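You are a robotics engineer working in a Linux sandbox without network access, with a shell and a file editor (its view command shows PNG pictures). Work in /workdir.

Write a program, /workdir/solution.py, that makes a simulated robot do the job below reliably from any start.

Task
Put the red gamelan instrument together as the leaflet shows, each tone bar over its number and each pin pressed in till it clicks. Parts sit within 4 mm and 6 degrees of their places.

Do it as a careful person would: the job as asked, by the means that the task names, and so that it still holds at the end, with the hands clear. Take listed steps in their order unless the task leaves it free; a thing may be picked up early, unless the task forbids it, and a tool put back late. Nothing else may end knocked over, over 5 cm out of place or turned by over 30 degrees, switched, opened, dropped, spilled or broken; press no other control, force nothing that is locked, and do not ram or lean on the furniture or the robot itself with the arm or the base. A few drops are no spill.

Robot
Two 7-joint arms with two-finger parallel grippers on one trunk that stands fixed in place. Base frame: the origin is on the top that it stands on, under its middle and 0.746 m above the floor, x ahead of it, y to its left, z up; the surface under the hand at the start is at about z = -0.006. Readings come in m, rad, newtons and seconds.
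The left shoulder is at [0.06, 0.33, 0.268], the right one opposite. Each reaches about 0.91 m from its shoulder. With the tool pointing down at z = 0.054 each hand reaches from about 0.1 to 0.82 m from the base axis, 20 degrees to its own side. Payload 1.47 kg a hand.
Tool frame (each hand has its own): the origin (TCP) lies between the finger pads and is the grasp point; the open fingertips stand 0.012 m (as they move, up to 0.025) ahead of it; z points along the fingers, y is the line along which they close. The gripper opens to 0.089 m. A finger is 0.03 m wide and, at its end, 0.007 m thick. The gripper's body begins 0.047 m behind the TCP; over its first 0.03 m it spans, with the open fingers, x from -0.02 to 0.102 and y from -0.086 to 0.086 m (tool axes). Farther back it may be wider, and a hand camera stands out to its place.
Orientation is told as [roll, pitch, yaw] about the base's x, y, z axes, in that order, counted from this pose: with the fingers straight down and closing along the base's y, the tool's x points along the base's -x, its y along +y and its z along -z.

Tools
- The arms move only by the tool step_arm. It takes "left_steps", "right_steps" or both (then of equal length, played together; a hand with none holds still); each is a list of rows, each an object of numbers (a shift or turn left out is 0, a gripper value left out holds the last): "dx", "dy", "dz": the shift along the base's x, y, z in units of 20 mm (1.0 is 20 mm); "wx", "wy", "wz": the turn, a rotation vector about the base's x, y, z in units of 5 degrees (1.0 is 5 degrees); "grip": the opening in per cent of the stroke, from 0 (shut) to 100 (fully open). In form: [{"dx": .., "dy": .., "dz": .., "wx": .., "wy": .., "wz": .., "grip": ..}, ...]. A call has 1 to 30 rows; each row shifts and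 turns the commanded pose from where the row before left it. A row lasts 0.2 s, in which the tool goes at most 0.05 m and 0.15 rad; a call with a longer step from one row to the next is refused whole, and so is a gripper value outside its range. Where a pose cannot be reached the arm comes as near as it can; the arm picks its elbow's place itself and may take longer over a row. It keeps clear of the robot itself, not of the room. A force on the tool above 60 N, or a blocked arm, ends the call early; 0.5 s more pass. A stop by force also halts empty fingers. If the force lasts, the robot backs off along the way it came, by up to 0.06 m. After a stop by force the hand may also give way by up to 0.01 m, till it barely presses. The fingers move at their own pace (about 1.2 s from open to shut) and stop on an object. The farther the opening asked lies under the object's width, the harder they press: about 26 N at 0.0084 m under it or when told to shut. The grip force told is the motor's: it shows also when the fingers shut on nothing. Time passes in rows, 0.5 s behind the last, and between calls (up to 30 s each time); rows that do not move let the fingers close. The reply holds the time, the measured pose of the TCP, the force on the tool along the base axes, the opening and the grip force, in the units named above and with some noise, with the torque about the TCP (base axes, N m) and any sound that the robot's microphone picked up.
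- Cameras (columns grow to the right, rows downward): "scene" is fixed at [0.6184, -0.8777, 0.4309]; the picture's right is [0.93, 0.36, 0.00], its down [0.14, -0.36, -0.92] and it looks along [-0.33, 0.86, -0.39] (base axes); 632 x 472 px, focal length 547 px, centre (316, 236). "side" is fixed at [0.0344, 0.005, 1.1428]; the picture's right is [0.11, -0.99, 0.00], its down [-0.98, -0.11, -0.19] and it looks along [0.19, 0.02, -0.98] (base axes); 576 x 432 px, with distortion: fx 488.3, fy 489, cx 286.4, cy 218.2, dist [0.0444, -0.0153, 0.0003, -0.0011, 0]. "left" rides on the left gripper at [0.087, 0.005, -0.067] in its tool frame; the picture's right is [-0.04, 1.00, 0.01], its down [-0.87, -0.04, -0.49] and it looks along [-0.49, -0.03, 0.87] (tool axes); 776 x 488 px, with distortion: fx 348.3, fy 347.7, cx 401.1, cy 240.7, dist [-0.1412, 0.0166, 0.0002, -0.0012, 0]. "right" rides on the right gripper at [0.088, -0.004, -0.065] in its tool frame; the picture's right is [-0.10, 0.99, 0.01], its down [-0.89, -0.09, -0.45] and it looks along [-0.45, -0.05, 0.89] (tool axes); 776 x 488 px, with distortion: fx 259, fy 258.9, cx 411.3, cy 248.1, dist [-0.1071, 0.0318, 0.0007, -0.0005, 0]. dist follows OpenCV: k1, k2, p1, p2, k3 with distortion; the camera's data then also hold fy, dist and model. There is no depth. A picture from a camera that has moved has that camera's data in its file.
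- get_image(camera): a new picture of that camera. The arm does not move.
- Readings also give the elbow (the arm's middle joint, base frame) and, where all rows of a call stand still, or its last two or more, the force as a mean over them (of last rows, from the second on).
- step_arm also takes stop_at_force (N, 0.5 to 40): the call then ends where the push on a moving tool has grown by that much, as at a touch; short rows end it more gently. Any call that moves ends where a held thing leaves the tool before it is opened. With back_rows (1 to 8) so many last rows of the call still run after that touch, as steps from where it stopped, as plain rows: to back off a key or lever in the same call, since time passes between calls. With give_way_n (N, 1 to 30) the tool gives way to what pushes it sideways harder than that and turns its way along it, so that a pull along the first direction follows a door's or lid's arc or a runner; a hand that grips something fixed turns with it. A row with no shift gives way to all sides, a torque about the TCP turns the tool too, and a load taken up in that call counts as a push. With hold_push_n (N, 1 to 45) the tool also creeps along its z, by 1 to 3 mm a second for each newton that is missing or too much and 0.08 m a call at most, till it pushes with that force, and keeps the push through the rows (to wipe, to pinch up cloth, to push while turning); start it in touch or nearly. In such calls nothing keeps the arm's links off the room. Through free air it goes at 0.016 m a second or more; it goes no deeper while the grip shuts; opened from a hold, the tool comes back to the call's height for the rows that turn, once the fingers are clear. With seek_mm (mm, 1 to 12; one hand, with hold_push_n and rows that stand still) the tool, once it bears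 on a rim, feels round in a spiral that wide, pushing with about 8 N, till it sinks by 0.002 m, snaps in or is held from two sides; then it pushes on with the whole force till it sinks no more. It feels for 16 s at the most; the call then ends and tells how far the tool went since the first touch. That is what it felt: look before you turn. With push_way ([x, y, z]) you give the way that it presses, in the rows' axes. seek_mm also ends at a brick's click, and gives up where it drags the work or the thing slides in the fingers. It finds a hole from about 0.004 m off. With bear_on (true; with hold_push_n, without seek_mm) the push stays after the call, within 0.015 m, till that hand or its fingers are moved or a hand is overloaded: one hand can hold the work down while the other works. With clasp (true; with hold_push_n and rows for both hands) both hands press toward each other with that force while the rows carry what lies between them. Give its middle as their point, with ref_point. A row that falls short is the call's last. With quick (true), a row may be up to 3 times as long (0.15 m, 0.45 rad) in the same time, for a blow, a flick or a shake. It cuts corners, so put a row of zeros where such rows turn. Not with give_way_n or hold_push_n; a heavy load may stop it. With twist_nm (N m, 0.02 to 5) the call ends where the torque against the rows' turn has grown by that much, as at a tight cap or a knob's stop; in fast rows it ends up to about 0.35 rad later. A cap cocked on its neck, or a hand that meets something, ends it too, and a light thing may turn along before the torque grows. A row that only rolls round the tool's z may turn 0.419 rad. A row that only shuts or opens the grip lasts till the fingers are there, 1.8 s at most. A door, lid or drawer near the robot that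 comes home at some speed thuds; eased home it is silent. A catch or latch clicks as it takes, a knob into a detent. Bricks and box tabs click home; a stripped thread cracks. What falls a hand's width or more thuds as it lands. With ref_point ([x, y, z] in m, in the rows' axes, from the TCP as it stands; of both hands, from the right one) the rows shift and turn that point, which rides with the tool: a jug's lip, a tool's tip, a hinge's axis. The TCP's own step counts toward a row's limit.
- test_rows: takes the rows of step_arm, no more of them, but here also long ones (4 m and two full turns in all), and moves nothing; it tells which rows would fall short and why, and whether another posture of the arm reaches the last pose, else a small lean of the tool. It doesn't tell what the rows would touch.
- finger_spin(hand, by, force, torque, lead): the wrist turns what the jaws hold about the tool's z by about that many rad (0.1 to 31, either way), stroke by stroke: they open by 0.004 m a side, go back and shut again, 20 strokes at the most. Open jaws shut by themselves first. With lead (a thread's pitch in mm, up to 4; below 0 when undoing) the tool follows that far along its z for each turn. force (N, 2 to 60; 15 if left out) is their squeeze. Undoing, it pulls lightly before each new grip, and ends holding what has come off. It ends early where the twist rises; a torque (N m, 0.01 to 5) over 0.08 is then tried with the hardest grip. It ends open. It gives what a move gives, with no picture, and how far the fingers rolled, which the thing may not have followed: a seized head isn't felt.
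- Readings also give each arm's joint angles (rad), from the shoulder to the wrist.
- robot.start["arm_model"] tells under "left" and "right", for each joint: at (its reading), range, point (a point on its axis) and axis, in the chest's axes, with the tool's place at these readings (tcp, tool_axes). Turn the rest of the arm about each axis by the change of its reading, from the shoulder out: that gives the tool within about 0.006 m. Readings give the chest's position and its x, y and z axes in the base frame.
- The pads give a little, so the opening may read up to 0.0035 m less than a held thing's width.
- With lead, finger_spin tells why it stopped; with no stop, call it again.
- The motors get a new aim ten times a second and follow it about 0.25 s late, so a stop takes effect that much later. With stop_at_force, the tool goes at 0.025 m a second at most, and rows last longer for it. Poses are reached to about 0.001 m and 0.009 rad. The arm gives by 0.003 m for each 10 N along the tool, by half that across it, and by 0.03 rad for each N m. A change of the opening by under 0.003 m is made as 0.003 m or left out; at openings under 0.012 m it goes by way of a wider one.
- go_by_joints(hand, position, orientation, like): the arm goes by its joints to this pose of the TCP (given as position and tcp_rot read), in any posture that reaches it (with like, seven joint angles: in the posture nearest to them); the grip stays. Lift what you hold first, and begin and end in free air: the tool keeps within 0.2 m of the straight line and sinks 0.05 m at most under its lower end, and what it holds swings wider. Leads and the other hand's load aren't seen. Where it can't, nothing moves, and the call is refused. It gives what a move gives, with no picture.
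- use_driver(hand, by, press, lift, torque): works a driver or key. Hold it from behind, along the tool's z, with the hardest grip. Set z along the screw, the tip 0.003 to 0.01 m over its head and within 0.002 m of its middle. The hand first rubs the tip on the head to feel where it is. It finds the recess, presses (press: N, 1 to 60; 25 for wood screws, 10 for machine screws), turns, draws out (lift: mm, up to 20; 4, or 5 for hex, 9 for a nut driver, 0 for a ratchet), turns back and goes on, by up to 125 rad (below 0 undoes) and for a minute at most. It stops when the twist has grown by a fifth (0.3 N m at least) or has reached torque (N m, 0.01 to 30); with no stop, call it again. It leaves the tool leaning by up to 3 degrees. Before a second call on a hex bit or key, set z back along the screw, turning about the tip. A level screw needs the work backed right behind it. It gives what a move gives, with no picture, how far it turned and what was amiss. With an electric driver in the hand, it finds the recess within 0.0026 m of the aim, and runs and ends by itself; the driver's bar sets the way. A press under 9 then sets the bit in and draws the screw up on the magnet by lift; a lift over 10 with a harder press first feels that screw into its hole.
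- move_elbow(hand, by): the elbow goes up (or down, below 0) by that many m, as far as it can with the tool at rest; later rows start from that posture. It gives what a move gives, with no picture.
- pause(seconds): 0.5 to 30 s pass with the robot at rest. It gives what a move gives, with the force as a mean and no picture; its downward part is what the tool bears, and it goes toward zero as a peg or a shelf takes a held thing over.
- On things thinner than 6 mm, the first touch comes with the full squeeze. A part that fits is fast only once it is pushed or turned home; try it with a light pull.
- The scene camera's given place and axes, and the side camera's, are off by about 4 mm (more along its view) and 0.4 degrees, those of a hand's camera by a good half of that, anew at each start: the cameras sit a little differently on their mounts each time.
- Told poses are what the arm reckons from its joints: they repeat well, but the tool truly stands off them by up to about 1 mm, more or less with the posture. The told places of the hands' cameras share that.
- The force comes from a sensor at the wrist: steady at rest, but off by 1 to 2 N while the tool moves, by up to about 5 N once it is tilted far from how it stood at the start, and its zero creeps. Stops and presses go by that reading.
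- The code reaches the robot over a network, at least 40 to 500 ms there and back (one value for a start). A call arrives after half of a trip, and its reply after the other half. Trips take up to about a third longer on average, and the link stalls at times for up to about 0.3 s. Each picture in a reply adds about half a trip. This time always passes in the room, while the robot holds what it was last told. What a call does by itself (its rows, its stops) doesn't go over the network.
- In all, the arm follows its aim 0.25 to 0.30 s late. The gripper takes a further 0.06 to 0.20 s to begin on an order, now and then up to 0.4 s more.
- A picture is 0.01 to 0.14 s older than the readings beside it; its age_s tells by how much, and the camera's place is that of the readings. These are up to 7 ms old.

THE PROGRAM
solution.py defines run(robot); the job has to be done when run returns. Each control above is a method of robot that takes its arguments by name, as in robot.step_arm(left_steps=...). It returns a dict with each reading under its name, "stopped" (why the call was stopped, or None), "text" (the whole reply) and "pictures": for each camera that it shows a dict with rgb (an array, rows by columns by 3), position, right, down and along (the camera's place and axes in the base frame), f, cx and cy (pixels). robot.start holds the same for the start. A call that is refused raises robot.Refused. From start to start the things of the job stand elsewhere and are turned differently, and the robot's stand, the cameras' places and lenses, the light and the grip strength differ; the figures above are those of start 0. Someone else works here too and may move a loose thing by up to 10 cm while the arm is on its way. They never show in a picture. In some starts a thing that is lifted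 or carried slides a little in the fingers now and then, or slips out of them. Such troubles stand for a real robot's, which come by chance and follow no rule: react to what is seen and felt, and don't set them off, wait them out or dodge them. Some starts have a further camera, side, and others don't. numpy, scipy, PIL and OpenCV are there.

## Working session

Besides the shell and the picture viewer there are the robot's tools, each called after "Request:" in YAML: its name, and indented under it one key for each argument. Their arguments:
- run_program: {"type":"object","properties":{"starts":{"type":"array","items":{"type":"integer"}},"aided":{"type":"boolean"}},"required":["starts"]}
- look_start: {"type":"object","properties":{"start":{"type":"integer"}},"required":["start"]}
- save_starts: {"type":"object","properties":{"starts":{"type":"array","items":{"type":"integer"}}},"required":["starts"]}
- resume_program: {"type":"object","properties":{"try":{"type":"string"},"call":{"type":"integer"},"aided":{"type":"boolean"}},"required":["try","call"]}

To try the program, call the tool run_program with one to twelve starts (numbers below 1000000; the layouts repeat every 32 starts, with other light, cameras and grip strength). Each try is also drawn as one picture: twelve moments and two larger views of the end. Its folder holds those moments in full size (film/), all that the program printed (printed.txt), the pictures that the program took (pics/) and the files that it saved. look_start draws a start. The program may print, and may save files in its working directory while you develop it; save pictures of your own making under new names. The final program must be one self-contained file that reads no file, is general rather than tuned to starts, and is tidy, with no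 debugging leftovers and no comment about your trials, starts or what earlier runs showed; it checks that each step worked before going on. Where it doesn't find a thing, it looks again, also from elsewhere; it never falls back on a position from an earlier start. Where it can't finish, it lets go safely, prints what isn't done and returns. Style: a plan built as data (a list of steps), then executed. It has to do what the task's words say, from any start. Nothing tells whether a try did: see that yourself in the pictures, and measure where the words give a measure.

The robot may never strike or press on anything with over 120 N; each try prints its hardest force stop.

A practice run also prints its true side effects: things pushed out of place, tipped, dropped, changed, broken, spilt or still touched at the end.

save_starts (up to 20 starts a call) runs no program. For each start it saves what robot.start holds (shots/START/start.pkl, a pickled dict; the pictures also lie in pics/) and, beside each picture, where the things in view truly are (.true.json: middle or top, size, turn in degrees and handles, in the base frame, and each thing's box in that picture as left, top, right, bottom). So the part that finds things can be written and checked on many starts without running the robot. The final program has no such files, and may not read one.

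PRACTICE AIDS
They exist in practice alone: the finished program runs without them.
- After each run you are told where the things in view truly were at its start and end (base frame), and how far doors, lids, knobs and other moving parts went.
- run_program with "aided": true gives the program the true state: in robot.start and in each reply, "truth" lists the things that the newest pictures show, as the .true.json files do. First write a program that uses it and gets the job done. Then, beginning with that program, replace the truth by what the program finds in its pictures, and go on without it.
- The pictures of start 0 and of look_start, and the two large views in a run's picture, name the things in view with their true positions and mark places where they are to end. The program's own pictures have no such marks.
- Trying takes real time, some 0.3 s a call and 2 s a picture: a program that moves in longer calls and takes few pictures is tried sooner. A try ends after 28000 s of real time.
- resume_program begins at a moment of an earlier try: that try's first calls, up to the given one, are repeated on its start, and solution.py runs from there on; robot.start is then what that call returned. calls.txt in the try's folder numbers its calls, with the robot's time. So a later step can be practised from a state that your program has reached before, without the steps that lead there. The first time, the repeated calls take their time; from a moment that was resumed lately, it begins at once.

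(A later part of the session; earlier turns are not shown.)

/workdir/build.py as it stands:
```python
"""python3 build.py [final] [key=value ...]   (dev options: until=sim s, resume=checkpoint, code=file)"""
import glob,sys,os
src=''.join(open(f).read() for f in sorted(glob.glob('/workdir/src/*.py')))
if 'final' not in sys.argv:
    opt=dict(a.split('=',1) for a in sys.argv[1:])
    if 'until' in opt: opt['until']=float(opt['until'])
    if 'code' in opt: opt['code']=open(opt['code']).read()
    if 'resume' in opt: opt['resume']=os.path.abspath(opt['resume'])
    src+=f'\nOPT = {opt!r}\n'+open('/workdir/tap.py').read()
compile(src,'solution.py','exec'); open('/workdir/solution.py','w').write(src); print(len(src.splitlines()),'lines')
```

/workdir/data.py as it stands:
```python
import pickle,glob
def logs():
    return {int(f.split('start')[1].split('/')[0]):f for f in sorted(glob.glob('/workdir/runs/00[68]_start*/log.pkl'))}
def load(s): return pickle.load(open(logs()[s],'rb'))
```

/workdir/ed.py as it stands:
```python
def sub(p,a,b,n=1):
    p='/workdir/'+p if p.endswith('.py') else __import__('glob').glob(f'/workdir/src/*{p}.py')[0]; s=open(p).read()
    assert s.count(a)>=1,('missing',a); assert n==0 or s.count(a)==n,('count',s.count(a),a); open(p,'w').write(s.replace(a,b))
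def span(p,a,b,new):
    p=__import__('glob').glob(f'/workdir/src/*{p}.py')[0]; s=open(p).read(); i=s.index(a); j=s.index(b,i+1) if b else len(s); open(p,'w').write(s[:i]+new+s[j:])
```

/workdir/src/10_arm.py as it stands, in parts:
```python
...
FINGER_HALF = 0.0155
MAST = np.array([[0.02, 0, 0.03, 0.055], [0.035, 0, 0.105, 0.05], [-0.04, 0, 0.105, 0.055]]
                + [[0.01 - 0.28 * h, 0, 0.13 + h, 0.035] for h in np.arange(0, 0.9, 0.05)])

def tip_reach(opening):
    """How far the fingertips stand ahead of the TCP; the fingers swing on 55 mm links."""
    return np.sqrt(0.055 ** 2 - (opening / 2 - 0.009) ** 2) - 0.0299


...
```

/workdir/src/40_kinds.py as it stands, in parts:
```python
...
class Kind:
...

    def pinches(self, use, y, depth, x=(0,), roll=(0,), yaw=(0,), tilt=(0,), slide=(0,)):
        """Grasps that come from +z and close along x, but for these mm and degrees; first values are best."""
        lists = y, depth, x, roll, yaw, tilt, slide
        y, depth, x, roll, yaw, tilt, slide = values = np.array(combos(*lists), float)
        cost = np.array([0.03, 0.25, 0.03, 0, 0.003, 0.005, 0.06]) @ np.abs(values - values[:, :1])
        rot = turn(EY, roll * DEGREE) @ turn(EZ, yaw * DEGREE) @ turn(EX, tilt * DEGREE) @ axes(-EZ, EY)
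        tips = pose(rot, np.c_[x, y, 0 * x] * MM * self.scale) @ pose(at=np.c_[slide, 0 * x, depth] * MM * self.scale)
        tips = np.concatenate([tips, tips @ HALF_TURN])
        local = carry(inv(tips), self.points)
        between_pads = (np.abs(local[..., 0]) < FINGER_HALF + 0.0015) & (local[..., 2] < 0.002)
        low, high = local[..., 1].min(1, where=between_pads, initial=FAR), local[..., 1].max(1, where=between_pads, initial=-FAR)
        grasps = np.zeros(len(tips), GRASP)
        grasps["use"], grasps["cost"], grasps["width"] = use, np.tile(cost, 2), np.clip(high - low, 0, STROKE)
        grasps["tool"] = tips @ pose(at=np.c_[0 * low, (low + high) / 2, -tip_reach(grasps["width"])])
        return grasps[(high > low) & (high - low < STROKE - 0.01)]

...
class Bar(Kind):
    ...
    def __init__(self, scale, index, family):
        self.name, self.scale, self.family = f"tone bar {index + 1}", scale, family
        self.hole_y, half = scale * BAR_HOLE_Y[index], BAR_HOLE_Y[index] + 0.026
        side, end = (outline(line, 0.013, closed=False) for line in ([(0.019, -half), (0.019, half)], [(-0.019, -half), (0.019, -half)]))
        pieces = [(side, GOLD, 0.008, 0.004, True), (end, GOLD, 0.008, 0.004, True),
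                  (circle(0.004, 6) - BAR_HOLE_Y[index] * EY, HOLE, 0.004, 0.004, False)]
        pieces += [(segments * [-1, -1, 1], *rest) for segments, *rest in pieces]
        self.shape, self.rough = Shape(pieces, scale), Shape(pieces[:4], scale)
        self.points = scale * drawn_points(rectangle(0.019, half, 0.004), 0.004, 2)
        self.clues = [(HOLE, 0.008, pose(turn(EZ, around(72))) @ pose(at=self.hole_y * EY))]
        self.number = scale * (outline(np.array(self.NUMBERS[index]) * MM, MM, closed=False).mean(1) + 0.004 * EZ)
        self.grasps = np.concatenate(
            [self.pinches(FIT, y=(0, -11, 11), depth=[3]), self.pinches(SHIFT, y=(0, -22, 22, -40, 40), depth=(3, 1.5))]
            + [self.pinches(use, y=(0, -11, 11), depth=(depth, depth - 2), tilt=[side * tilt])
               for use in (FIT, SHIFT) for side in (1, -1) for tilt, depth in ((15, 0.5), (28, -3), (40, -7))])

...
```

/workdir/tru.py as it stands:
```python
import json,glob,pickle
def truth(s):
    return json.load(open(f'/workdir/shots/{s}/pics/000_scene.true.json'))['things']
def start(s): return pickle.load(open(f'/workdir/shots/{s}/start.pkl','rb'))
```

```bash
cd /workdir && cat src/90_job.py tap.py dev.py ed.py
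```

```text
# --------------------------------------------------------------------------
# The job
# --------------------------------------------------------------------------

Step = namedtuple("Step", "task kind seat entry push clicks")
TOUCH, EMPTY, ATTEMPTS = 6.0, 0.0008, 7


def build_plan(scale):
    """The leaflet's steps. A seat is told in the trough's frame; entry is how far above it the part engages."""
    bars = []
    bars += [Bar(scale, index, bars) for index in range(7)]
    pin, scroll, mallet = Pin(scale), Scroll(scale), Mallet(scale)
    return ([Step(f"lay {bar.name} over its number", bar, pose(at=(x, 0, 0.008)), 0.019, 4, False) for bar, x in zip(bars, BAR_X)]
            + [Step(f"press in the pin of {bar.name}", pin, pose(UPRIGHT, (x, -y, 0.020)), 0.034, 12, True)
               for bar, x, y in zip(bars, BAR_X, BAR_HOLE_Y)]
            + [Step("fit the left scroll", scroll, pose(UPRIGHT, -MORTISE_X * EX), 0.022, 12, False),
               Step("fit the right scroll", scroll, HALF_TURN @ pose(UPRIGHT, -MORTISE_X * EX), 0.022, 12, False),
               Step("lay the mallet in its cradles", mallet, pose(turn(EZ, -np.pi / 2), (-0.008, -0.108, -0.0205)), 0.014, 4, False)])


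class Job:
    def __init__(self, robot):
        self.room = Room()
        self.body = Body(robot, self.room)
        self.stock = Stock(self.body, self.room)
        self.planner = Planner(self.body, self.room, self.stock)
        self.attitudes = dict.fromkeys(HANDS, TOOL_DOWN)

    def creep(self, hand, goal, force=TOUCH, speed=0.025):
        """Moves toward the goal till the hand feels that force; returns how far short it stays."""
        self.body.glide(hand, goal, speed, stop_at_force=force)
        if self.body.loads[hand] and self.body.opening(hand) < EMPTY:
            raise Setback(f"the {self.body.loads[hand].kind.name} slipped out of the fingers")
        return norm(self.body.tool(hand)[:3, 3] - goal[:3, 3])

    def measure_load(self, hand, views):
        """Finds how the load lies between the pads, along which it may have slid or turned."""
        load, tool = self.body.loads[hand], self.body.tool(hand)
        shape, pads = load.kind.shape, tool @ pose(at=0.018 * EZ)
        held = inv(pads) @ tool @ load.frame
        x, z, pitch = combos(np.arange(-12, 13, 2) * MM, np.arange(-6, 11, 2) * MM, np.arange(-32, 33, 4) * DEGREE)
        slips = pose(turn(EY, pitch), np.c_[x, 0 * x, z])
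        doubt = 0.25 * np.tanh(norm(np.c_[x, 2 * z, 0.03 * pitch]) / 0.01)
        held = slips[np.argmax(shape.match(views, pads @ slips @ held, 0.002) - doubt)] @ held
        twist, _ = fit_edges(views, lambda twist, view: shape.edges(pads @ nudge(twist) @ held, view.eye), shape.paint.tint,
                             (0.001, 0.0003, 0.0003, 0.002, 0.006, 0.003), (8, 5, 3))
        load.frame = inv(tool) @ pads @ nudge(twist) @ held
        load.score = shape.match(views, tool @ load.frame, 0.002)

    def pick_up(self, part, way, clutter):
        body, hand, shape = self.body, way.hand, part.kind.shape
        self.planner.misses.append(part.frame @ way.grasp["tool"])
        body.travel(hand, way.postures)
        body.grip(hand, way.opening)
        if self.creep(hand, backed(part.frame @ way.grasp["tool"], STANDOFF)) > 0.005:
            raise Setback(f"the hand met something above the {part.kind.name}")
        view = body.look(hand)
        sight = np.linspace(part.points[::5], view.eye, 30)
        if np.mean(view.sees(sight[0]) & (clutter.distance(sight[2:]) > 0).all(0)) > 0.6:
            part.frame, share = shape.fit([view], part.frame, [0.0005] * 3 + [0.005] * 3, (6, 4, 3))
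            if share < 0.35:
                raise Setback(f"the {part.kind.name} is no longer where it was")
        tool = part.frame @ way.grasp["tool"]
        short = self.creep(hand, tool, 4)
        if short > 0.004 or body.grip(hand, 0) < EMPTY:
            self.creep(hand, backed(body.tool(hand), 0.02), 20)
            raise Setback(f"the fingers did not get hold of the {part.kind.name}")
        self.stock.loose.remove(part)
        body.loads[hand] = Part(part.kind, inv(body.tool(hand)) @ part.frame)
        self.attitudes[hand] = tool[:3, :3]
        if self.creep(hand, shifted(body.tool(hand), 0.03 * EZ), 40) > 0.01:
            raise Setback(f"the {part.kind.name} does not come free")
        body.rise(hand)
        if way.grasp["use"] != SHIFT:
            self.measure_load(hand, [body.look(hand)])
        self.planner.misses.pop()

    def let_go(self, hand, away):
        """Opens the fingers a little and draws them back by that shift; returns the part as it was left."""
        body = self.body
        load, tool, body.loads[hand] = body.loads[hand], body.tool(hand), None
        body.grip(hand, eased(body.opening(hand), 0.005))
        self.creep(hand, shifted(body.tool(hand), away), 20)
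        return Part(load.kind, tool @ load.frame)

    def set_down(self, hand):
        goal = self.planner.resting_place(hand, self.body.loads[hand], self.attitudes[hand])
        if goal.cost >= NEVER:
            raise Setback("there is no free place on the table")
        self.body.travel(hand, goal.postures)
        self.creep(hand, goal.tool, 3)
        self.stock.loose.append(self.let_go(hand, 0.03 * EZ))

    def hand_over(self, giver, seat):
        body, taker, load = self.body, OTHER[giver], self.body.loads[giver]
        meeting = self.planner.meeting(giver, load.kind, inv(load.frame), body.opening(giver), seat)
        if not meeting:
            raise Setback(f"the {load.kind.name} cannot be handed over as it is held")
        grasp, postures = meeting
        body.travel(giver, postures[giver][::-1])
        body.rise(taker)
        body.grip(taker, eased(grasp["width"], 0.006))
        body.follow(taker, body.route(taker, postures[taker][0], True))
        self.measure_load(giver, [body.look(hand) for hand in HANDS])
        frame = body.tool(giver) @ load.frame
        body.move(taker, backed(frame @ grasp["tool"], 0.03), 0.05)
        if self.creep(taker, frame @ grasp["tool"], 4) > 0.003 or abs(body.grip(taker, 0) - grasp["width"]) > 0.005:
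            body.grip(taker, eased(grasp["width"], 0.006))
            self.creep(taker, backed(body.tool(taker), STANDOFF), 20)
            raise Setback(f"the {taker} hand did not get hold of the {load.kind.name}")
        body.loads[taker], self.attitudes[taker] = Part(load.kind, inv(body.tool(taker)) @ frame), TOOL_DOWN
        self.let_go(giver, -STANDOFF * body.tool(giver)[:3, 2])
        self.measure_load(taker, [body.look(hand) for hand in HANDS])
        return taker

    def fetch(self, kind, seat):
        """Gets a part of this kind into a hand, held ready for the seat; returns the hand."""
        def reluctance(part):
            missed = sum(norm(miss[:3, 3] - part.centre) < 0.05 for miss in self.planner.misses)
            return 0.3 * missed - 3 * min(part.score, 0.6) - 0.3 * norm(part.centre - seat[:3, 3]) - (part.score == 1)

        for _ in range(6):
            sought = min(self.stock.candidates(kind), key=reluctance)
            views, fresh = self.stock.look_closely(sought)
            if not any(part.kind is kind for part in fresh):
                self.stock.take_stock(kind, views, 12, sought.centre, 0.2)
                continue
            clutters = {part: Clutter(self.room, part, views, self.stock.overviews) for part in fresh if part.kind is kind}
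            ways = {part: self.planner.choose(part, seat, clutter) for part, clutter in clutters.items()}
            part, way = min(ways.items(), key=lambda option: option[1].cost)
            if way.cost >= NEVER:
                self.planner.misses.append(part.frame)
                raise Setback(f"the fingers cannot get at the {kind.name}")
            self.pick_up(part, way, clutters[part])
            if way.grasp["use"] != SHIFT:
                return way.hand if way.grasp["use"] == FIT else self.hand_over(way.hand, seat)
            self.set_down(way.hand)
        raise Setback(f"no {kind.name} could be fetched")

    def insert(self, hand, step):
        """Lowers the load into its seat; returns the seat as the hand sees it."""
        body, load = self.body, self.body.loads[hand]
        goal = self.planner.landing(hand, load.kind, inv(load.frame), body.opening(hand), self.room.place(step.seat))
        if goal.cost >= NEVER:
            raise Setback(f"the {load.kind.name} cannot be fitted as it is held")
        seat, entry = goal.tool @ load.frame, step.entry * self.room.scale
        body.travel(hand, goal.postures)
        for _ in range(3):
            self.creep(hand, shifted(seat @ inv(load.frame), (entry + 0.015) * EZ), 15)
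            views = [body.look(hand)]
            self.measure_load(hand, views)
            tool = self.room.drift(views) @ seat @ inv(load.frame)
            self.creep(hand, shifted(tool, (entry + 0.005) * EZ))
            self.creep(hand, shifted(tool, -0.002 * EZ), step.push, 0.012)
            if body.tool(hand)[2, 3] - tool[2, 3] < (0.02 if step.clicks else 0.003):
                return tool @ load.frame
        raise Setback(f"the {load.kind.name} does not go in")

    def press(self, hand, part):
        """Presses on the part's top with the shut fingertips."""
        body, top = self.body, part.points[:, 2].max()
        body.grip(hand, 0)
        tool = pose(axes(-EZ, body.tool(hand)[:3, 0]), [*part.frame[:2, 3], top + tip_reach(0)])
        self.creep(hand, shifted(tool, -0.02 * EZ), 4, 0.012)
        body.call("step_arm", **{f"{hand}_steps": [{}] * 10}, hold_push_n=45)
        body.move(hand, shifted(tool, 0.02 * EZ))

    def carry_out(self, step):
        hand = self.fetch(step.kind, self.room.place(step.seat))
        seat = self.insert(hand, step)
        part = self.let_go(hand, 0.025 * EZ)
        self.stock.loose.append(part)
        if step.clicks:
            self.press(hand, part)
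        self.body.rise(hand)
        views = [self.body.look(hand)]
        self.stock.loose.remove(part)
        self.stock.seat(Part(step.kind, self.room.place(step.seat)))

    def recover(self):
        """Empties the hands and lifts them clear."""
        for hand, load in self.body.loads.items():
            if load and self.body.grip(hand, 0) < EMPTY:
                frame = self.body.tool(hand) @ load.frame
                self.stock.loose.append(Part(load.kind, shifted(frame, (self.room.table_z + 0.02 - frame[2, 3]) * EZ)))
                self.body.loads[hand] = None
            elif load:
                self.set_down(hand)
            self.body.rise(hand)

    def persist(self, task, action, *arguments):
        """Tries the action till it works, starting each time with empty hands; tells whether it did."""
        for _ in range(ATTEMPTS):
            try:
                self.recover()
                action(*arguments)
                return True
            except Setback as setback:
                print(f"Trying to {task}: {setback}")
        return False


def run(robot):
    job = Job(robot)
    if not job.persist("measure the room", job.stock.measure_room):
        print("Not done: nothing is fitted.")
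        return
    plan = build_plan(job.room.scale)
    for kind in dict.fromkeys(step.kind.family[0] for step in plan):
        job.stock.take_stock(kind, job.stock.overviews, 3 + 3 * sum(step.kind in kind.family for step in plan))
    work(job, plan)


def work(job, plan):
    for step in plan[len(job.stock.seated):]:
        if not job.persist(step.task, job.carry_out, step):
            print("Not done:", "; ".join(step.task for step in plan[len(job.stock.seated):]))
            break
    job.persist("let go", job.recover)

# ======================= development tap (never in the final file) =======================
import pickle, time, os, sys, io, traceback, types
np.set_printoptions(precision=1, suppress=True, linewidth=200)
G = globals(); D = types.SimpleNamespace(n=0, t=0, log=None, job=None, plan=None, ev=0, truth=None, t0=time.time())
def say(*a):
    if D.log: print(f"[{D.n} {D.t:.0f}s]", *a, file=D.log, flush=True)
    else: print(*a)
class Pk(pickle.Pickler):
    def persistent_id(self, o):
        if isinstance(o, View): return ('view', o.path, o.frame.tolist(), getattr(o, 'gains', None), o.depth.astype(np.float16).tobytes())
        if isinstance(o, Kind): return ('kind', o.name, float(o.scale))
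        if isinstance(o, Tap): return ('robot',)
        if isinstance(o, (Way, Goal, Step)): return ('tuple', type(o).__name__, tuple(o))
        if isinstance(o, type) and G.get(o.__name__) is o and o.__name__ in OWN: return ('class', o.__name__)
OWN = 'Part Room Body Stock Planner Job Arm Solid Clutter'.split()
KINDS, VIEWS = {}, {}
def plan_of(scale):
    if scale not in KINDS: KINDS[scale] = _build_plan(scale)
    return KINDS[scale]
_build_plan = build_plan
def build_plan(scale): return plan_of(float(scale))
class Un(pickle.Unpickler):
    def persistent_load(self, p):
        if p[0] == 'view':
            if p[1] not in VIEWS:
                cam, pic = pickle.load(open(p[1], 'rb')); pic['rgb'] = cv2.imdecode(pic['rgb'], 1)
                v = View.__new__(View); _view_init(v, cam, pic, [], MAST[:1]); v.path = p[1]; v.raw = pic['rgb']
                v.correct(inv(v.frame) @ np.array(p[2]), np.ones(3) if p[3] is None else p[3])
                v.depth = np.frombuffer(p[4], np.float16).astype(float).reshape(v.depth.shape); VIEWS[p[1]] = v
            return VIEWS[p[1]]
        if p[0] == 'kind': return next(s.kind for s in plan_of(p[2]) if s.kind.name == p[1])
        if p[0] == 'tuple': return G[p[1]](*p[2]) if len(p[2]) == len(G[p[1]]._fields) else p[2]
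        return G[p[1]] if p[0] == 'class' else None
def dump(o, f):
    import gzip
    with gzip.open(f, 'wb', 1) as h: Pk(h).dump(o)
def undump(f):
    import gzip
    return Un(gzip.open(f, 'rb')).load()
_view_init, _correct = View.__init__, View.correct
def view_init(self, camera, picture, solids, balls):
    _view_init(self, camera, picture, solids, balls)
    if D.log:
        self.path = f'{D.dir}/v{D.n}.pkl'; pickle.dump((camera, dict(picture, rgb=cv2.imencode('.png', picture['rgb'], [cv2.IMWRITE_PNG_COMPRESSION, 1])[1])), open(f'd/v{D.n}.pkl', 'wb'))
def correct(self, fix, gains): self.gains = np.array(gains).tolist(); _correct(self, fix, gains)
View.__init__, View.correct = view_init, correct
class Halt(BaseException): pass
class Tap:
    def __init__(s, robot): s.robot, s.start, s.Refused = robot, robot.start, robot.Refused
    def __getattr__(s, name):
        def f(**k):
            D.n += 1
            try: r = getattr(s.robot, name)(**k)
            except s.Refused as e: say('REFUSED', name, k, e); raise
            if r.get('truth'): D.truth = r['truth']
            if name == 'get_image': return r
            D.t = r['time']; h = k.get('hand') or ('left' if 'left_steps' in k else 'right')
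            extra = {a: b for a, b in r.items() if not a.startswith(('left', 'right', 'chest', 'head')) and a not in ('time', 'text', 'pictures', 'truth') and b}
            rows = k.get(h + '_steps', [])
            d = np.sum([[w.get(a, 0) * 20 for a in ('dx', 'dy', 'dz')] for w in rows], 0) if rows else ''
            say('   .', h[0], name[:2], d, *[f'{a[:9]}={b}' for a, b in k.items() if np.isscalar(b) and a != 'hand'], 'p', np.array(r[h + '_position']) * 1e3, 'F', np.array(r[h + '_contact_force']),
                f"w {r[h + '_gripper_width'] * 1e3:.1f}", extra or '')
            if extra or 'hold_push_n' in k: print(D.n, r['text'], file=open('texts.txt', 'a'))
            if D.t > OPT.get('until', 1e9): raise Halt
            return r
        return f
def tw(f): return np.r_[f[:3, 3] * 1e3, np.degrees(Rotation.from_matrix(f[:3, :3]).as_rotvec())]
def show(o):
    if isinstance(o, Part): return f'<{o.kind.name} {o.centre * 1e3} {o.score:.2f}>'
    if isinstance(o, Way): return f'Way({o.cost:.1f} {o.hand} ' + (f"use {o.grasp['use']} c {o.grasp['cost']:.1f} w {o.grasp['width'] * 1e3:.0f} o {o.opening * 1e3:.0f})" if o.hand else ')')
    if isinstance(o, Goal): return f'Goal({o.cost:.1f} lean {np.degrees(lean(o.tool)):.0f})'
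    if isinstance(o, Step): return o.task
    if isinstance(o, Kind): return o.name
    if isinstance(o, (list, tuple)): return ' '.join(filter(None, map(show, o)))
    if isinstance(o, (str, bool, np.bool_)): return str(o)
    if isinstance(o, float): return f'{o:.4g}'
    return ''
def watch(cls, name, save=False, before=None, after=None):
    if not hasattr(cls, name): return
    inner = getattr(cls, name)
    def f(self, *a, **k):
        tag = ''
        if save and D.log: D.ev += 1; tag = f'e{D.ev}'; dump(dict(job=D.job, args=a, n=D.n, truth=D.truth), f'd/{tag}_{name}.gz')
        pre = before(self, *a) if before else None; t = time.process_time(); A = show(a)
        if name in ('carry_out', 'pick_up', 'hand_over', 'insert', 'press', 'set_down'): say('>>', name, tag, A)
        try: r = inner(self, *a, **k)
        except Setback as e: say('!!', name, tag, e); raise
        if name not in ('carry_out', 'pick_up', 'hand_over', 'insert', 'press', 'set_down'):
            say(name, tag, A, '->', after(self, pre, r, *a) if after else show(r), f'({time.process_time() - t:.1f}s)')
        return r
    setattr(cls, name, f)
def install():
    for n in ('carry_out', 'pick_up', 'hand_over', 'insert', 'set_down'): watch(Job, n, True)
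    watch(Job, 'press'); watch(Stock, 'take_stock', True); watch(Planner, 'choose', True); watch(Stock, 'sits', True); watch(Body, 'park')
    watch(Job, 'measure_load', True, lambda s, h, *a: s.body.loads[h].frame, lambda s, p, r, h, *a: f'{tw(pose(at=-0.018 * EZ) @ s.body.loads[h].frame @ inv(p) @ pose(at=0.018 * EZ))} {s.body.loads[h].score:.2f}')
    watch(Room, 'drift', False, None, lambda s, p, r, *a: tw(inv(s.trough) @ r @ s.trough))
_run, _job_init = run, Job.__init__
def job_init(self, robot): D.job = self; _job_init(self, robot)
Job.__init__ = job_init
def run(robot):
    os.makedirs('d', exist_ok=True); D.log = open('log.txt', 'w'); D.dir = '/workdir/runs/' + os.path.basename(os.getcwd()) + '/d'; install(); tap = Tap(robot)
    say(os.getcwd())
    try:
        if OPT.get('resume'):
            c = undump(OPT['resume']); job = D.job = c['job']; job.body.robot = tap; D.n = c['n']
            job.body.call('pause', seconds=0.5)
            if OPT.get('code'): exec(OPT['code'], G, dict(job=job, c=c, plan=build_plan(job.room.scale), robot=tap))
            else: work(job, build_plan(job.room.scale))
        else: _run(tap)
    except Halt: print('halted')
    except Exception: traceback.print_exc(file=D.log); D.log.flush(); print(traceback.format_exc()[-600:]); dump(dict(job=D.job, n=D.n), 'd/crash.gz')
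    import resource
    print(f'real {time.time() - D.t0:.0f} cpu {time.process_time():.0f} sim {D.t:.0f} calls {D.n} MB {resource.getrusage(0).ru_maxrss // 1000}')
import glob,pickle,sys,time
from data import *
from mont import mont
_src=''.join(open(f).read() for f in sorted(glob.glob('/workdir/src/*.py')))+'\nOPT = {}\n'+open('/workdir/tap.py').read()
open('/tmp/all.py','w').write(_src); exec(compile(_src,'/tmp/all.py','exec'))
def ev(run,n): return undump(glob.glob(f'/workdir/runs/{run}/d/e{n}_*')[0])
def evs(run,name): return sorted(glob.glob(f'/workdir/runs/{run}/d/e*_{name}.gz'),key=lambda f:(f.split('/')[3],int(f.split('/e')[-1].split('_')[0])))
np.set_printoptions(precision=3,suppress=True,linewidth=170)
def tool_of(st,h): return pose(Rotation.from_euler('xyz',st[h+'_tcp_rot']).as_matrix()@TOOL_DOWN,st[h+'_position'])
def views_of(s):
    L=load(s); st0=pickle.load(open(f'/workdir/shots/{s}/start.pkl','rb')); arms={h:Arm(h,st0) for h in HANDS}; out=[]
    for p in L:
        st=p['state']; h=p['cam']; o=OTHER[h]
        balls=np.concatenate([MAST]+[a.column for a in arms.values()]+[arms[k].link_balls(np.array([st[k+'_joint angles']]))[0] for k in HANDS]+[place_balls(tool_of(st,o),hand_balls(0.089))])
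        v=View(h,p,[Solid(carry(tool_of(st,h),b)) for b in hand_boxes(st[h+'_gripper_width'],0.003)],balls); v.tag=p['tag']; v.raw=p['rgb']; v.state=st; out.append(v)
    import tru
    return out,tru.truth(s)
def draw(v,segs,scale=2,col=(255,255,255),im=None):
    if im is None: im=cv2.resize(np.ascontiguousarray(v.rgb[...,::-1].astype(np.uint8)),None,fx=scale,fy=scale,interpolation=cv2.INTER_CUBIC)
    P=((v.project(segs)+0.5)*scale-0.5)*16
    for (a,b),ok in zip(P.astype(int),v.sees(segs.mean(1))):
        if ok and a.min()>0 and b.min()>0: cv2.line(im,tuple(a),tuple(((a+b)//2)),col,1,cv2.LINE_AA,4)
    return im
def crop(v,im,p,r,scale=2,out=None):
    c=v.project(np.asarray(p))*scale; r=int(r/norm(p-v.eye)*v.focal[0]*scale)
    c=cv2.getRectSubPix(im,(2*r,2*r),tuple(np.clip(c,0,np.array(im.shape[1::-1])-1).astype(float)))
    return c if out is None else cv2.resize(c,(out,out),interpolation=cv2.INTER_CUBIC if out>2*r else cv2.INTER_AREA)
def quick_cal(V,t):
    sc=t['size'][0]/0.49; yaw=np.radians(t['yaw'])
    F=pose(turn(EZ,yaw),[*t['centre'][:2],t['foot_top_z'][0]+0.0555*sc])@pose(at=[0,0.025*sc,0])
    def model(p,v):
        k=5+6*HANDS.index(v.camera)
        return carry(v.frame@inv(nudge(p[k:k+6]))@inv(v.frame)@F@pose(turn(EZ,p[3])*(sc+p[4]),p[:3]),TROUGH.segments)
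    m=[2*MM,2*MM,3*MM,.005,.005,.005]
    p,q=fit_edges(V,model,TROUGH.paint.tint,[.01,.01,.01,.03,.002]+m+m,[8,6,4,3,2,2])
    for v in V: k=5+6*HANDS.index(v.camera); v.frame=v.frame@nudge(p[k:k+6])
    return F@pose(turn(EZ,p[3]),p[:3]),sc+p[4]
def plane(v,F,sc,xr,yr,res,step=None):
    xs=np.arange(xr[0],xr[1],res); ys=np.arange(yr[1],yr[0],-res)
    X=carry(F,np.stack([*np.meshgrid(xs,ys),np.zeros((len(ys),len(xs)))],-1)*MM*sc); uv=v.project(X).astype(np.float32)
    im=cv2.remap(np.ascontiguousarray(v.raw[...,::-1]),uv[...,0],uv[...,1],cv2.INTER_CUBIC)
    if step:
        for x in np.arange(np.ceil(xr[0]/step)*step,xr[1],step):
            c=int(round((x-xr[0])/res)); im[::5,min(c,im.shape[1]-1)]=255; cv2.putText(im,f'{x:.0f}',(c,10),0,0.35,(0,255,255),1)
        for y in np.arange(np.ceil(yr[0]/step)*step,yr[1],step):
            r=int(round((yr[1]-y)/res)); im[min(r,im.shape[0]-1),::5]=255; cv2.putText(im,f'{y:.0f}',(0,r),0,0.35,(0,255,255),1)
    return im
import os
def prepared(s):
    f=f'/tmp/prep{s}.pkl'
    if os.path.exists(f):
        D,tr,F,sc=pickle.load(open(f,'rb')); V=[]
        for d in D:
            v=View.__new__(View); v.__dict__.update(d); v.rgb=cv2.GaussianBlur(v.raw.astype(np.float32),(0,0),0.6); v.log=np.log(v.rgb+12); V.append(v)
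        return V,tr,F,sc
    import tru
    V,tr=views_of(s); room=Room(); O=[v for v in V if v.tag=='over']; room.find_trough(O); room.find_furniture(O,[Arm(h,tru.start(s)) for h in HANDS])
    for v in V: v.block(room.screens)
    room.calibrate(V); F,sc=room.trough,room.scale
    pickle.dump(([{k:x for k,x in v.__dict__.items() if k not in('rgb','log')} for v in V],tr,F,sc),open(f,'wb')); return V,tr,F,sc
def pic(run,n):
    return cv2.imdecode(pickle.load(open(f'/workdir/runs/{run}/d/v{n}.pkl','rb'))[1]['rgb'],1)[...,::-1].copy()
def over(v,parts,scale=1,im=None,col=(255,0,255)):
    for p in parts: im=draw(v,p.kind.shape.edges(p.frame,v.eye),scale,col,im)
    return im
def sub(p,a,b,n=1):
    p='/workdir/'+p if p.endswith('.py') else __import__('glob').glob(f'/workdir/src/*{p}.py')[0]; s=open(p).read()
    assert s.count(a)>=1,('missing',a); assert n==0 or s.count(a)==n,('count',s.count(a),a); open(p,'w').write(s.replace(a,b))
def span(p,a,b,new):
    p=__import__('glob').glob(f'/workdir/src/*{p}.py')[0]; s=open(p).read(); i=s.index(a); j=s.index(b,i+1) if b else len(s); open(p,'w').write(s[:i]+new+s[j:])
```

```bash
cd /workdir && cat > /tmp/e.py <<'EOF'
from ed import *
span('arm','MAST = np.array','\n\n\ndef tip_reach','''MAST = np.array([[0.01, 0, z, 0.052] for z in (0.015, 0.05)] + [[x, 0, 0.1, 0.032] for x in (-0.07, -0.025, 0.02, 0.055)]
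                + [[0.002 - 0.28 * h, 0, 0.13 + h, 0.028] for h in np.arange(0, 0.9, 0.04)])''')
sub('kinds','''        cost = np.array([0.03, 0.25, 0.03, 0, 0.003, 0.005, 0.06]) @ np.abs(values - values[:, :1])''','''        cost = toll + np.array([0.03, 0.25, 0.03, 0, 0.003, 0.005, 0.06]) @ np.abs(values - values[:, :1])''')
sub('kinds','tilt=(0,), slide=(0,)):','tilt=(0,), slide=(0,), toll=0):')
sub('kinds','depth=(depth, depth - 2), tilt=[side * tilt])','depth=(depth, depth - 2), tilt=[side * tilt], toll=3)')
EOF
PYTHONPATH=. python3 /tmp/e.py && python3 build.py && cat exp/plan_all.py && cat py
```

```text
1724 lines
# plans picks on all layouts from the true poses
from dev import *
import tru
exec(open('/workdir/exp/mock.py').read().split('for n in range(32)')[0])
tot={}
for n in ([int(a) for a in sys.argv[1:]] or range(32)):
    m=Mock(n); job=Job(m); room=job.room; T=tru.truth(n); t=T[0]; t0=time.time()
    room.scale=sc=t['size'][0]/.49; room.table_z=t['foot_top_z'][0]; room.trough=pose(turn(EZ,t['yaw']*DEGREE),[*t['centre'][:2],room.table_z+.0555*sc])@pose(at=.025*sc*EY)
    room.table=pose(at=room.trough[:3,3]+[.015,0,-.055]); room.space=Solid(carry(room.table, box((-1.1,.42), (-0.95,.73), (-1, 2)))); room.leaflet=Solid(carry(room.trough,np.concatenate([box((-.18,.18),(.26,.4),[-.06]),box((-.18,.18),[.41],[.21])])))
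    room.fixtures=[Solid(carry(room.trough,sc*c)) for c in trough_boxes()]+[room.leaflet]+[Solid(box((-0.078, 0.078), (-0.078, 0.078), (-0.03, 0.012)) + [*arm.shoulder[:2], 0]) for arm in job.body.arms.values()]
    plan=build_plan(sc); P=[]
    for i,t in enumerate(T[1:16]):
        st=plan[[0,1,2,3,4,5,6,14,15,16,7,13,10,9,11][i]]; R=turn(EZ,t['yaw']*DEGREE); mid=np.zeros(3)
        if i in(7,8): R=R if t['tilt']>45 else R@UPRIGHT; mid=np.array([-11,25,0])*MM*sc
        if i==9: R=R@turn(EZ,-np.pi/2)
        P.append((Part(st.kind,pose(R,t['centre']-R@mid)),st))
    job.stock.loose=[p for p,_ in P]; s=''
    for p,st in P:
        w=job.planner.choose(p,room.place(st.seat),None)
        s+=' NONE' if not w.hand else f" {w.hand[0]}{'FPS'[w.grasp['use']]}{w.cost:.0f}"+('/%d'%np.degrees(lean(p.frame@w.grasp['tool'])+.001) if lean(p.frame@w.grasp['tool'])>.05 else '')
        if not w.hand and os.environ.get('WHY'):
            b=job.body; g=p.kind.grasps; g=g[lean(p.frame@g['tool'])<0.8]; tools=p.frame@g['tool']; c=job.planner.crowding(tools,eased(g['width']),p); tools=tools[c<NEVER]
            print(' ',n,show(p),len(g),len(tools))
            for h in HANDS:
                if not len(tools): break
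                o=[]; alls=True
                for T_ in (b.hover(backed(tools,STANDOFF)),backed(tools,STANDOFF),tools):
                    q,ok=b.arms[h].solve(T_); gp=b.gap(h,q,len(o)>0); o.append(f'{ok.sum()} {(ok&(gp>.004)).sum()} {1e3*np.max(gp[ok],initial=-1):.0f}'); alls=alls&ok&(gp>.004)
                print('    ',h,o,alls.sum())
        if isinstance(p.kind,Bar): job.stock.loose.remove(p); job.stock.seat(Part(p.kind,room.place(st.seat)))
    print(n,s,f'({time.time()-t0:.0f}s)',flush=True)
#!/bin/bash
PYTHONPATH=/workdir:$PYTHONPATH OMP_NUM_THREADS=1 OPENBLAS_NUM_THREADS=1 exec python3 "$@"
```

Request:
run_program:
  starts: [2,9,12]
  aided: true

```text
start 2: the program ran to its end; ended at 1500 s after 808 calls; force stops 0; side effects: none; picture: runs/011_start2/film.png
truly, at the start (base frame, m): saron trough middle [0.288, -0.2, 0.033], turned -90.0 degrees; tone bar middle [0.29, -0.572, 0.018], turned 173.0 degrees; tone bar middle [0.36, 0.205, 0.017], turned -2.0 degrees; tone bar middle [0.142, 0.169, 0.017], turned -174.0 degrees; tone bar middle [0.271, 0.205, 0.017], turned 17.0 degrees; tone bar middle [0.367, -0.591, 0.018], turned -2.0 degrees; tone bar middle [0.213, 0.192, 0.017], turned -169.0 degrees; tone bar middle [0.222, -0.561, 0.018], turned 158.0 degrees; end scroll middle [0.537, 0.119, 0.014], turned -29.0 degrees; end scroll middle [0.578, -0.488, 0.014], turned -79.0 degrees; wooden mallet middle [0.45, -0.589, 0.023], turned -98.0 degrees; bar pin middle [0.505, -0.161, 0.001], turned -121.0 degrees; bar pin middle [0.503, -0.226, 0.001], turned 82.0 degrees; bar pin middle [0.515, -0.069, 0.001], turned 104.0 degrees; bar pin middle [0.416, -0.076, 0.001], turned 140.0 degrees; bar pin middle [0.458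, -0.34, 0.001], turned 14.0 degrees
truly, at the end (base frame, m): saron trough middle [0.288, -0.2, 0.033], turned -90.0 degrees; tone bar middle [0.311, -0.027, 0.057], turned -89.0 degrees; tone bar middle [0.313, -0.084, 0.057], turned -91.0 degrees; tone bar middle [0.313, -0.141, 0.057], turned -91.0 degrees; tone bar middle [0.316, -0.19, 0.057], turned -100.0 degrees; tone bar middle [0.312, -0.257, 0.057], turned -90.0 degrees; tone bar middle [0.315, -0.316, 0.057], turned -90.0 degrees; tone bar middle [0.315, -0.374, 0.057], turned -89.0 degrees; end scroll middle [0.537, 0.119, 0.014], turned -29.0 degrees; end scroll middle [0.578, -0.488, 0.014], turned -79.0 degrees; wooden mallet middle [0.45, -0.589, 0.023], turned -98.0 degrees; bar pin middle [0.259, -0.046, 0.068], turned -180.0 degrees; bar pin middle [0.506, -0.227, 0.001], turned 173.0 degrees; bar pin middle [0.125, 0.031, 0.001], turned 67.0 degrees; bar pin middle [0.402, 0.128, 0.001], turned 113.0 degrees; bar pin middle [0.275, -0.24, 0.064], turned 169.0 degrees
Trying to lay tone bar 6 over its number: the right arm was stopped: stopped (right hand): the held thing left the tool; the commanded pose is now the measured one
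Trying to press in the pin of tone bar 2: the fingers did not get hold of the pin
Trying to press in the pin of tone bar 2: the pin is no longer where it was
Trying to press in the pin of tone bar 2: the pin does not go in
Trying to press in the pin of tone bar 2: the pin is no longer where it was
Trying to press in the pin of tone bar 2: the pin slipped out of the fingers
Trying to press in the pin of tone bar 3: the pin slipped out of the fingers
Trying to press in the pin of tone bar 3: the fingers did not get hold of the pin
Trying to press in the pin of tone bar 5: the fingers cannot get at the pin
Trying to press in the pin of tone bar 5: the fingers cannot get at the pin
Trying to press in the pin of tone bar 5: the fingers did not get hold of the pin
Trying to press in the pin of tone bar 5: the fingers did not get hold of the pin
Trying to press in the pin of tone bar 5: the fingers cannot get at the pin
Trying to press in the pin of tone bar 5: the fingers cannot get at the pin
Trying to press in the pin of tone bar 5: the pin is no longer where it was
Not done: press in the pin of tone bar 5; press in the pin of tone bar 6; press in the pin of tone bar 7; fit the left scroll; fit the right scroll; lay the mallet in its cradles
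real 1680 cpu 178 sim 1500 calls 808 MB 583

start 9: the program ran to its end; ended at 1265 s after 597 calls; force stops 0; side effects: none; picture: runs/011_start9/film.png
truly, at the start (base frame, m): saron trough middle [0.324, -0.058, 0.033], turned -94.0 degrees; tone bar middle [0.327, 0.293, 0.017], turned 167.0 degrees; tone bar middle [0.283, -0.446, 0.017], turned -24.0 degrees; tone bar middle [0.376, -0.46, 0.017], turned -24.0 degrees; tone bar middle [0.39, 0.301, 0.017], turned 164.0 degrees; tone bar middle [0.231, -0.418, 0.017], turned 160.0 degrees; tone bar middle [0.208, 0.339, 0.017], turned 168.0 degrees; tone bar middle [0.274, 0.314, 0.017], turned 169.0 degrees; end scroll middle [0.503, 0.157, 0.049], turned -75.0 degrees; end scroll middle [0.166, -0.243, 0.013], turned 74.0 degrees; wooden mallet middle [0.532, -0.471, 0.006], turned 96.0 degrees; bar pin middle [0.447, -0.142, 0.0], turned -18.0 degrees; bar pin middle [0.537, -0.246, 0.0], turned -109.0 degrees; bar pin middle [0.542, -0.339, 0.0], turned 16.0 degrees; bar pin middle [0.537, -0.133, 0.0], turned 68.0 degrees; bar pin middle [0.523, -0.21, 0.0], turned 84.0 degrees
truly, at the end (base frame, m): saron trough middle [0.324, -0.058, 0.033], turned -94.0 degrees; tone bar middle [0.361, 0.122, 0.058], turned -93.0 degrees; tone bar middle [0.358, 0.061, 0.058], turned -96.0 degrees; tone bar middle [0.356, 0.011, 0.058], turned -104.0 degrees; tone bar middle [0.348, -0.06, 0.058], turned -94.0 degrees; tone bar middle [0.347, -0.122, 0.058], turned -94.0 degrees; tone bar middle [0.342, -0.182, 0.058], turned -93.0 degrees; tone bar middle [0.337, -0.241, 0.058], turned -94.0 degrees; end scroll middle [0.503, 0.157, 0.049], turned -75.0 degrees; end scroll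 middle [0.166, -0.243, 0.013], turned 74.0 degrees; wooden mallet middle [0.532, -0.471, 0.006], turned 96.0 degrees; bar pin middle [0.447, -0.142, 0.0], turned -18.0 degrees; bar pin middle [0.305, 0.065, 0.058], turned 54.0 degrees; bar pin middle [0.542, -0.339, 0.0], turned 16.0 degrees; bar pin middle [0.043, 0.056, 0.0], turned -75.0 degrees; bar pin middle [0.304, 0.125, 0.059], turned -8.0 degrees
Trying to press in the pin of tone bar 1: the pin does not go in
Trying to press in the pin of tone bar 1: the fingers did not get hold of the pin
Trying to press in the pin of tone bar 2: the pin does not go in
Trying to press in the pin of tone bar 3: the fingers cannot get at the pin
Trying to press in the pin of tone bar 4: the pin is no longer where it was
Trying to press in the pin of tone bar 4: the pin is no longer where it was
Trying to press in the pin of tone bar 4: the pin is no longer where it was
Trying to press in the pin of tone bar 4: the pin is no longer where it was
Trying to press in the pin of tone bar 4: the fingers did not get hold of the pin
Trying to press in the pin of tone bar 4: the pin is no longer where it was
Trying to press in the pin of tone bar 4: the pin is no longer where it was
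Not done: press in the pin of tone bar 4; press in the pin of tone bar 5; press in the pin of tone bar 6; press in the pin of tone bar 7; fit the left scroll; fit the right scroll; lay the mallet in its cradles
real 1403 cpu 166 sim 1264 calls 597 MB 516

start 12: the program ran to its end; ended at 450 s after 299 calls; force stops 0; side effects: none; picture: runs/011_start12/film.png
truly, at the start (base frame, m): saron trough middle [0.269, 0.181, 0.035], turned -87.0 degrees; tone bar middle [0.199, 0.564, 0.022], turned -21.0 degrees; tone bar middle [0.148, 0.586, 0.022], turned 154.0 degrees; tone bar middle [0.278, -0.207, 0.024], turned 178.0 degrees; tone bar middle [0.296, 0.562, 0.022], turned -6.0 degrees; tone bar middle [0.365, -0.202, 0.024], turned -3.0 degrees; tone bar middle [0.397, 0.562, 0.022], turned -33.0 degrees; tone bar middle [0.225, -0.209, 0.024], turned -5.0 degrees; end scroll middle [0.573, 0.498, 0.018], turned -35.0 degrees; end scroll middle [0.567, -0.118, 0.018], turned 114.0 degrees; wooden mallet middle [0.119, -0.115, 0.011], turned -75.0 degrees; bar pin middle [0.485, 0.362, 0.006], turned 32.0 degrees; bar pin middle [0.494, 0.145, 0.006], turned 65.0 degrees; bar pin middle [0.397, 0.05, 0.006], turned 93.0 degrees; bar pin middle [0.396, 0.163, 0.006], turned -92.0 degrees; bar pin middle [0.348, 0.472, 0.006], turned -6.0 degrees
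truly, at the end (base frame, m): saron trough middle [0.269, 0.181, 0.035], turned -87.0 degrees; tone bar middle [0.283, 0.345, 0.058], turned -87.0 degrees; tone bar middle [0.148, 0.585, 0.022], turned 154.0 degrees; tone bar middle [0.278, -0.207, 0.024], turned 178.0 degrees; tone bar middle [0.296, 0.562, 0.022], turned -6.0 degrees; tone bar middle [0.365, -0.202, 0.024], turned -3.0 degrees; tone bar middle [0.397, 0.562, 0.022], turned -33.0 degrees; tone bar middle [0.225, -0.209, 0.024], turned -5.0 degrees; end scroll middle [0.573, 0.498, 0.018], turned -35.0 degrees; end scroll middle [0.567, -0.118, 0.018], turned 114.0 degrees; wooden mallet middle [0.119, -0.115, 0.011], turned -75.0 degrees; bar pin middle [0.485, 0.362, 0.006], turned 32.0 degrees; bar pin middle [0.494, 0.145, 0.006], turned 65.0 degrees; bar pin middle [0.397, 0.05, 0.006], turned 93.0 degrees; bar pin middle [0.396, 0.163, 0.006], turned -92.0 degrees; bar pin middle [0.348, 0.472, 0.006], turned -6.0 degrees
Trying to lay tone bar 2 over its number: the tone bar 2 slipped out of the fingers
Trying to lay tone bar 2 over its number: no tone bar 2 could be fetched
Trying to lay tone bar 2 over its number: no tone bar 2 could be fetched
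Trying to lay tone bar 2 over its number: no tone bar 2 could be fetched
Trying to lay tone bar 2 over its number: no tone bar 2 could be fetched
Trying to lay tone bar 2 over its number: no tone bar 2 could be fetched
Trying to lay tone bar 2 over its number: no tone bar 2 could be fetched
Not done: lay tone bar 2 over its number; lay tone bar 3 over its number; lay tone bar 4 over its number; lay tone bar 5 over its number; lay tone bar 6 over its number; lay tone bar 7 over its number; press in the pin of tone bar 1; press in the pin of tone bar 2; press in the pin of tone bar 3; press in the pin of tone bar 4; press in the pin of tone bar 5; press in the pin of tone bar 6; press in the pin of tone bar 7; fit the left scroll; fit the right scroll; lay the mallet in its cradles
real 594 cpu 149 sim 450 calls 299 MB 404
```

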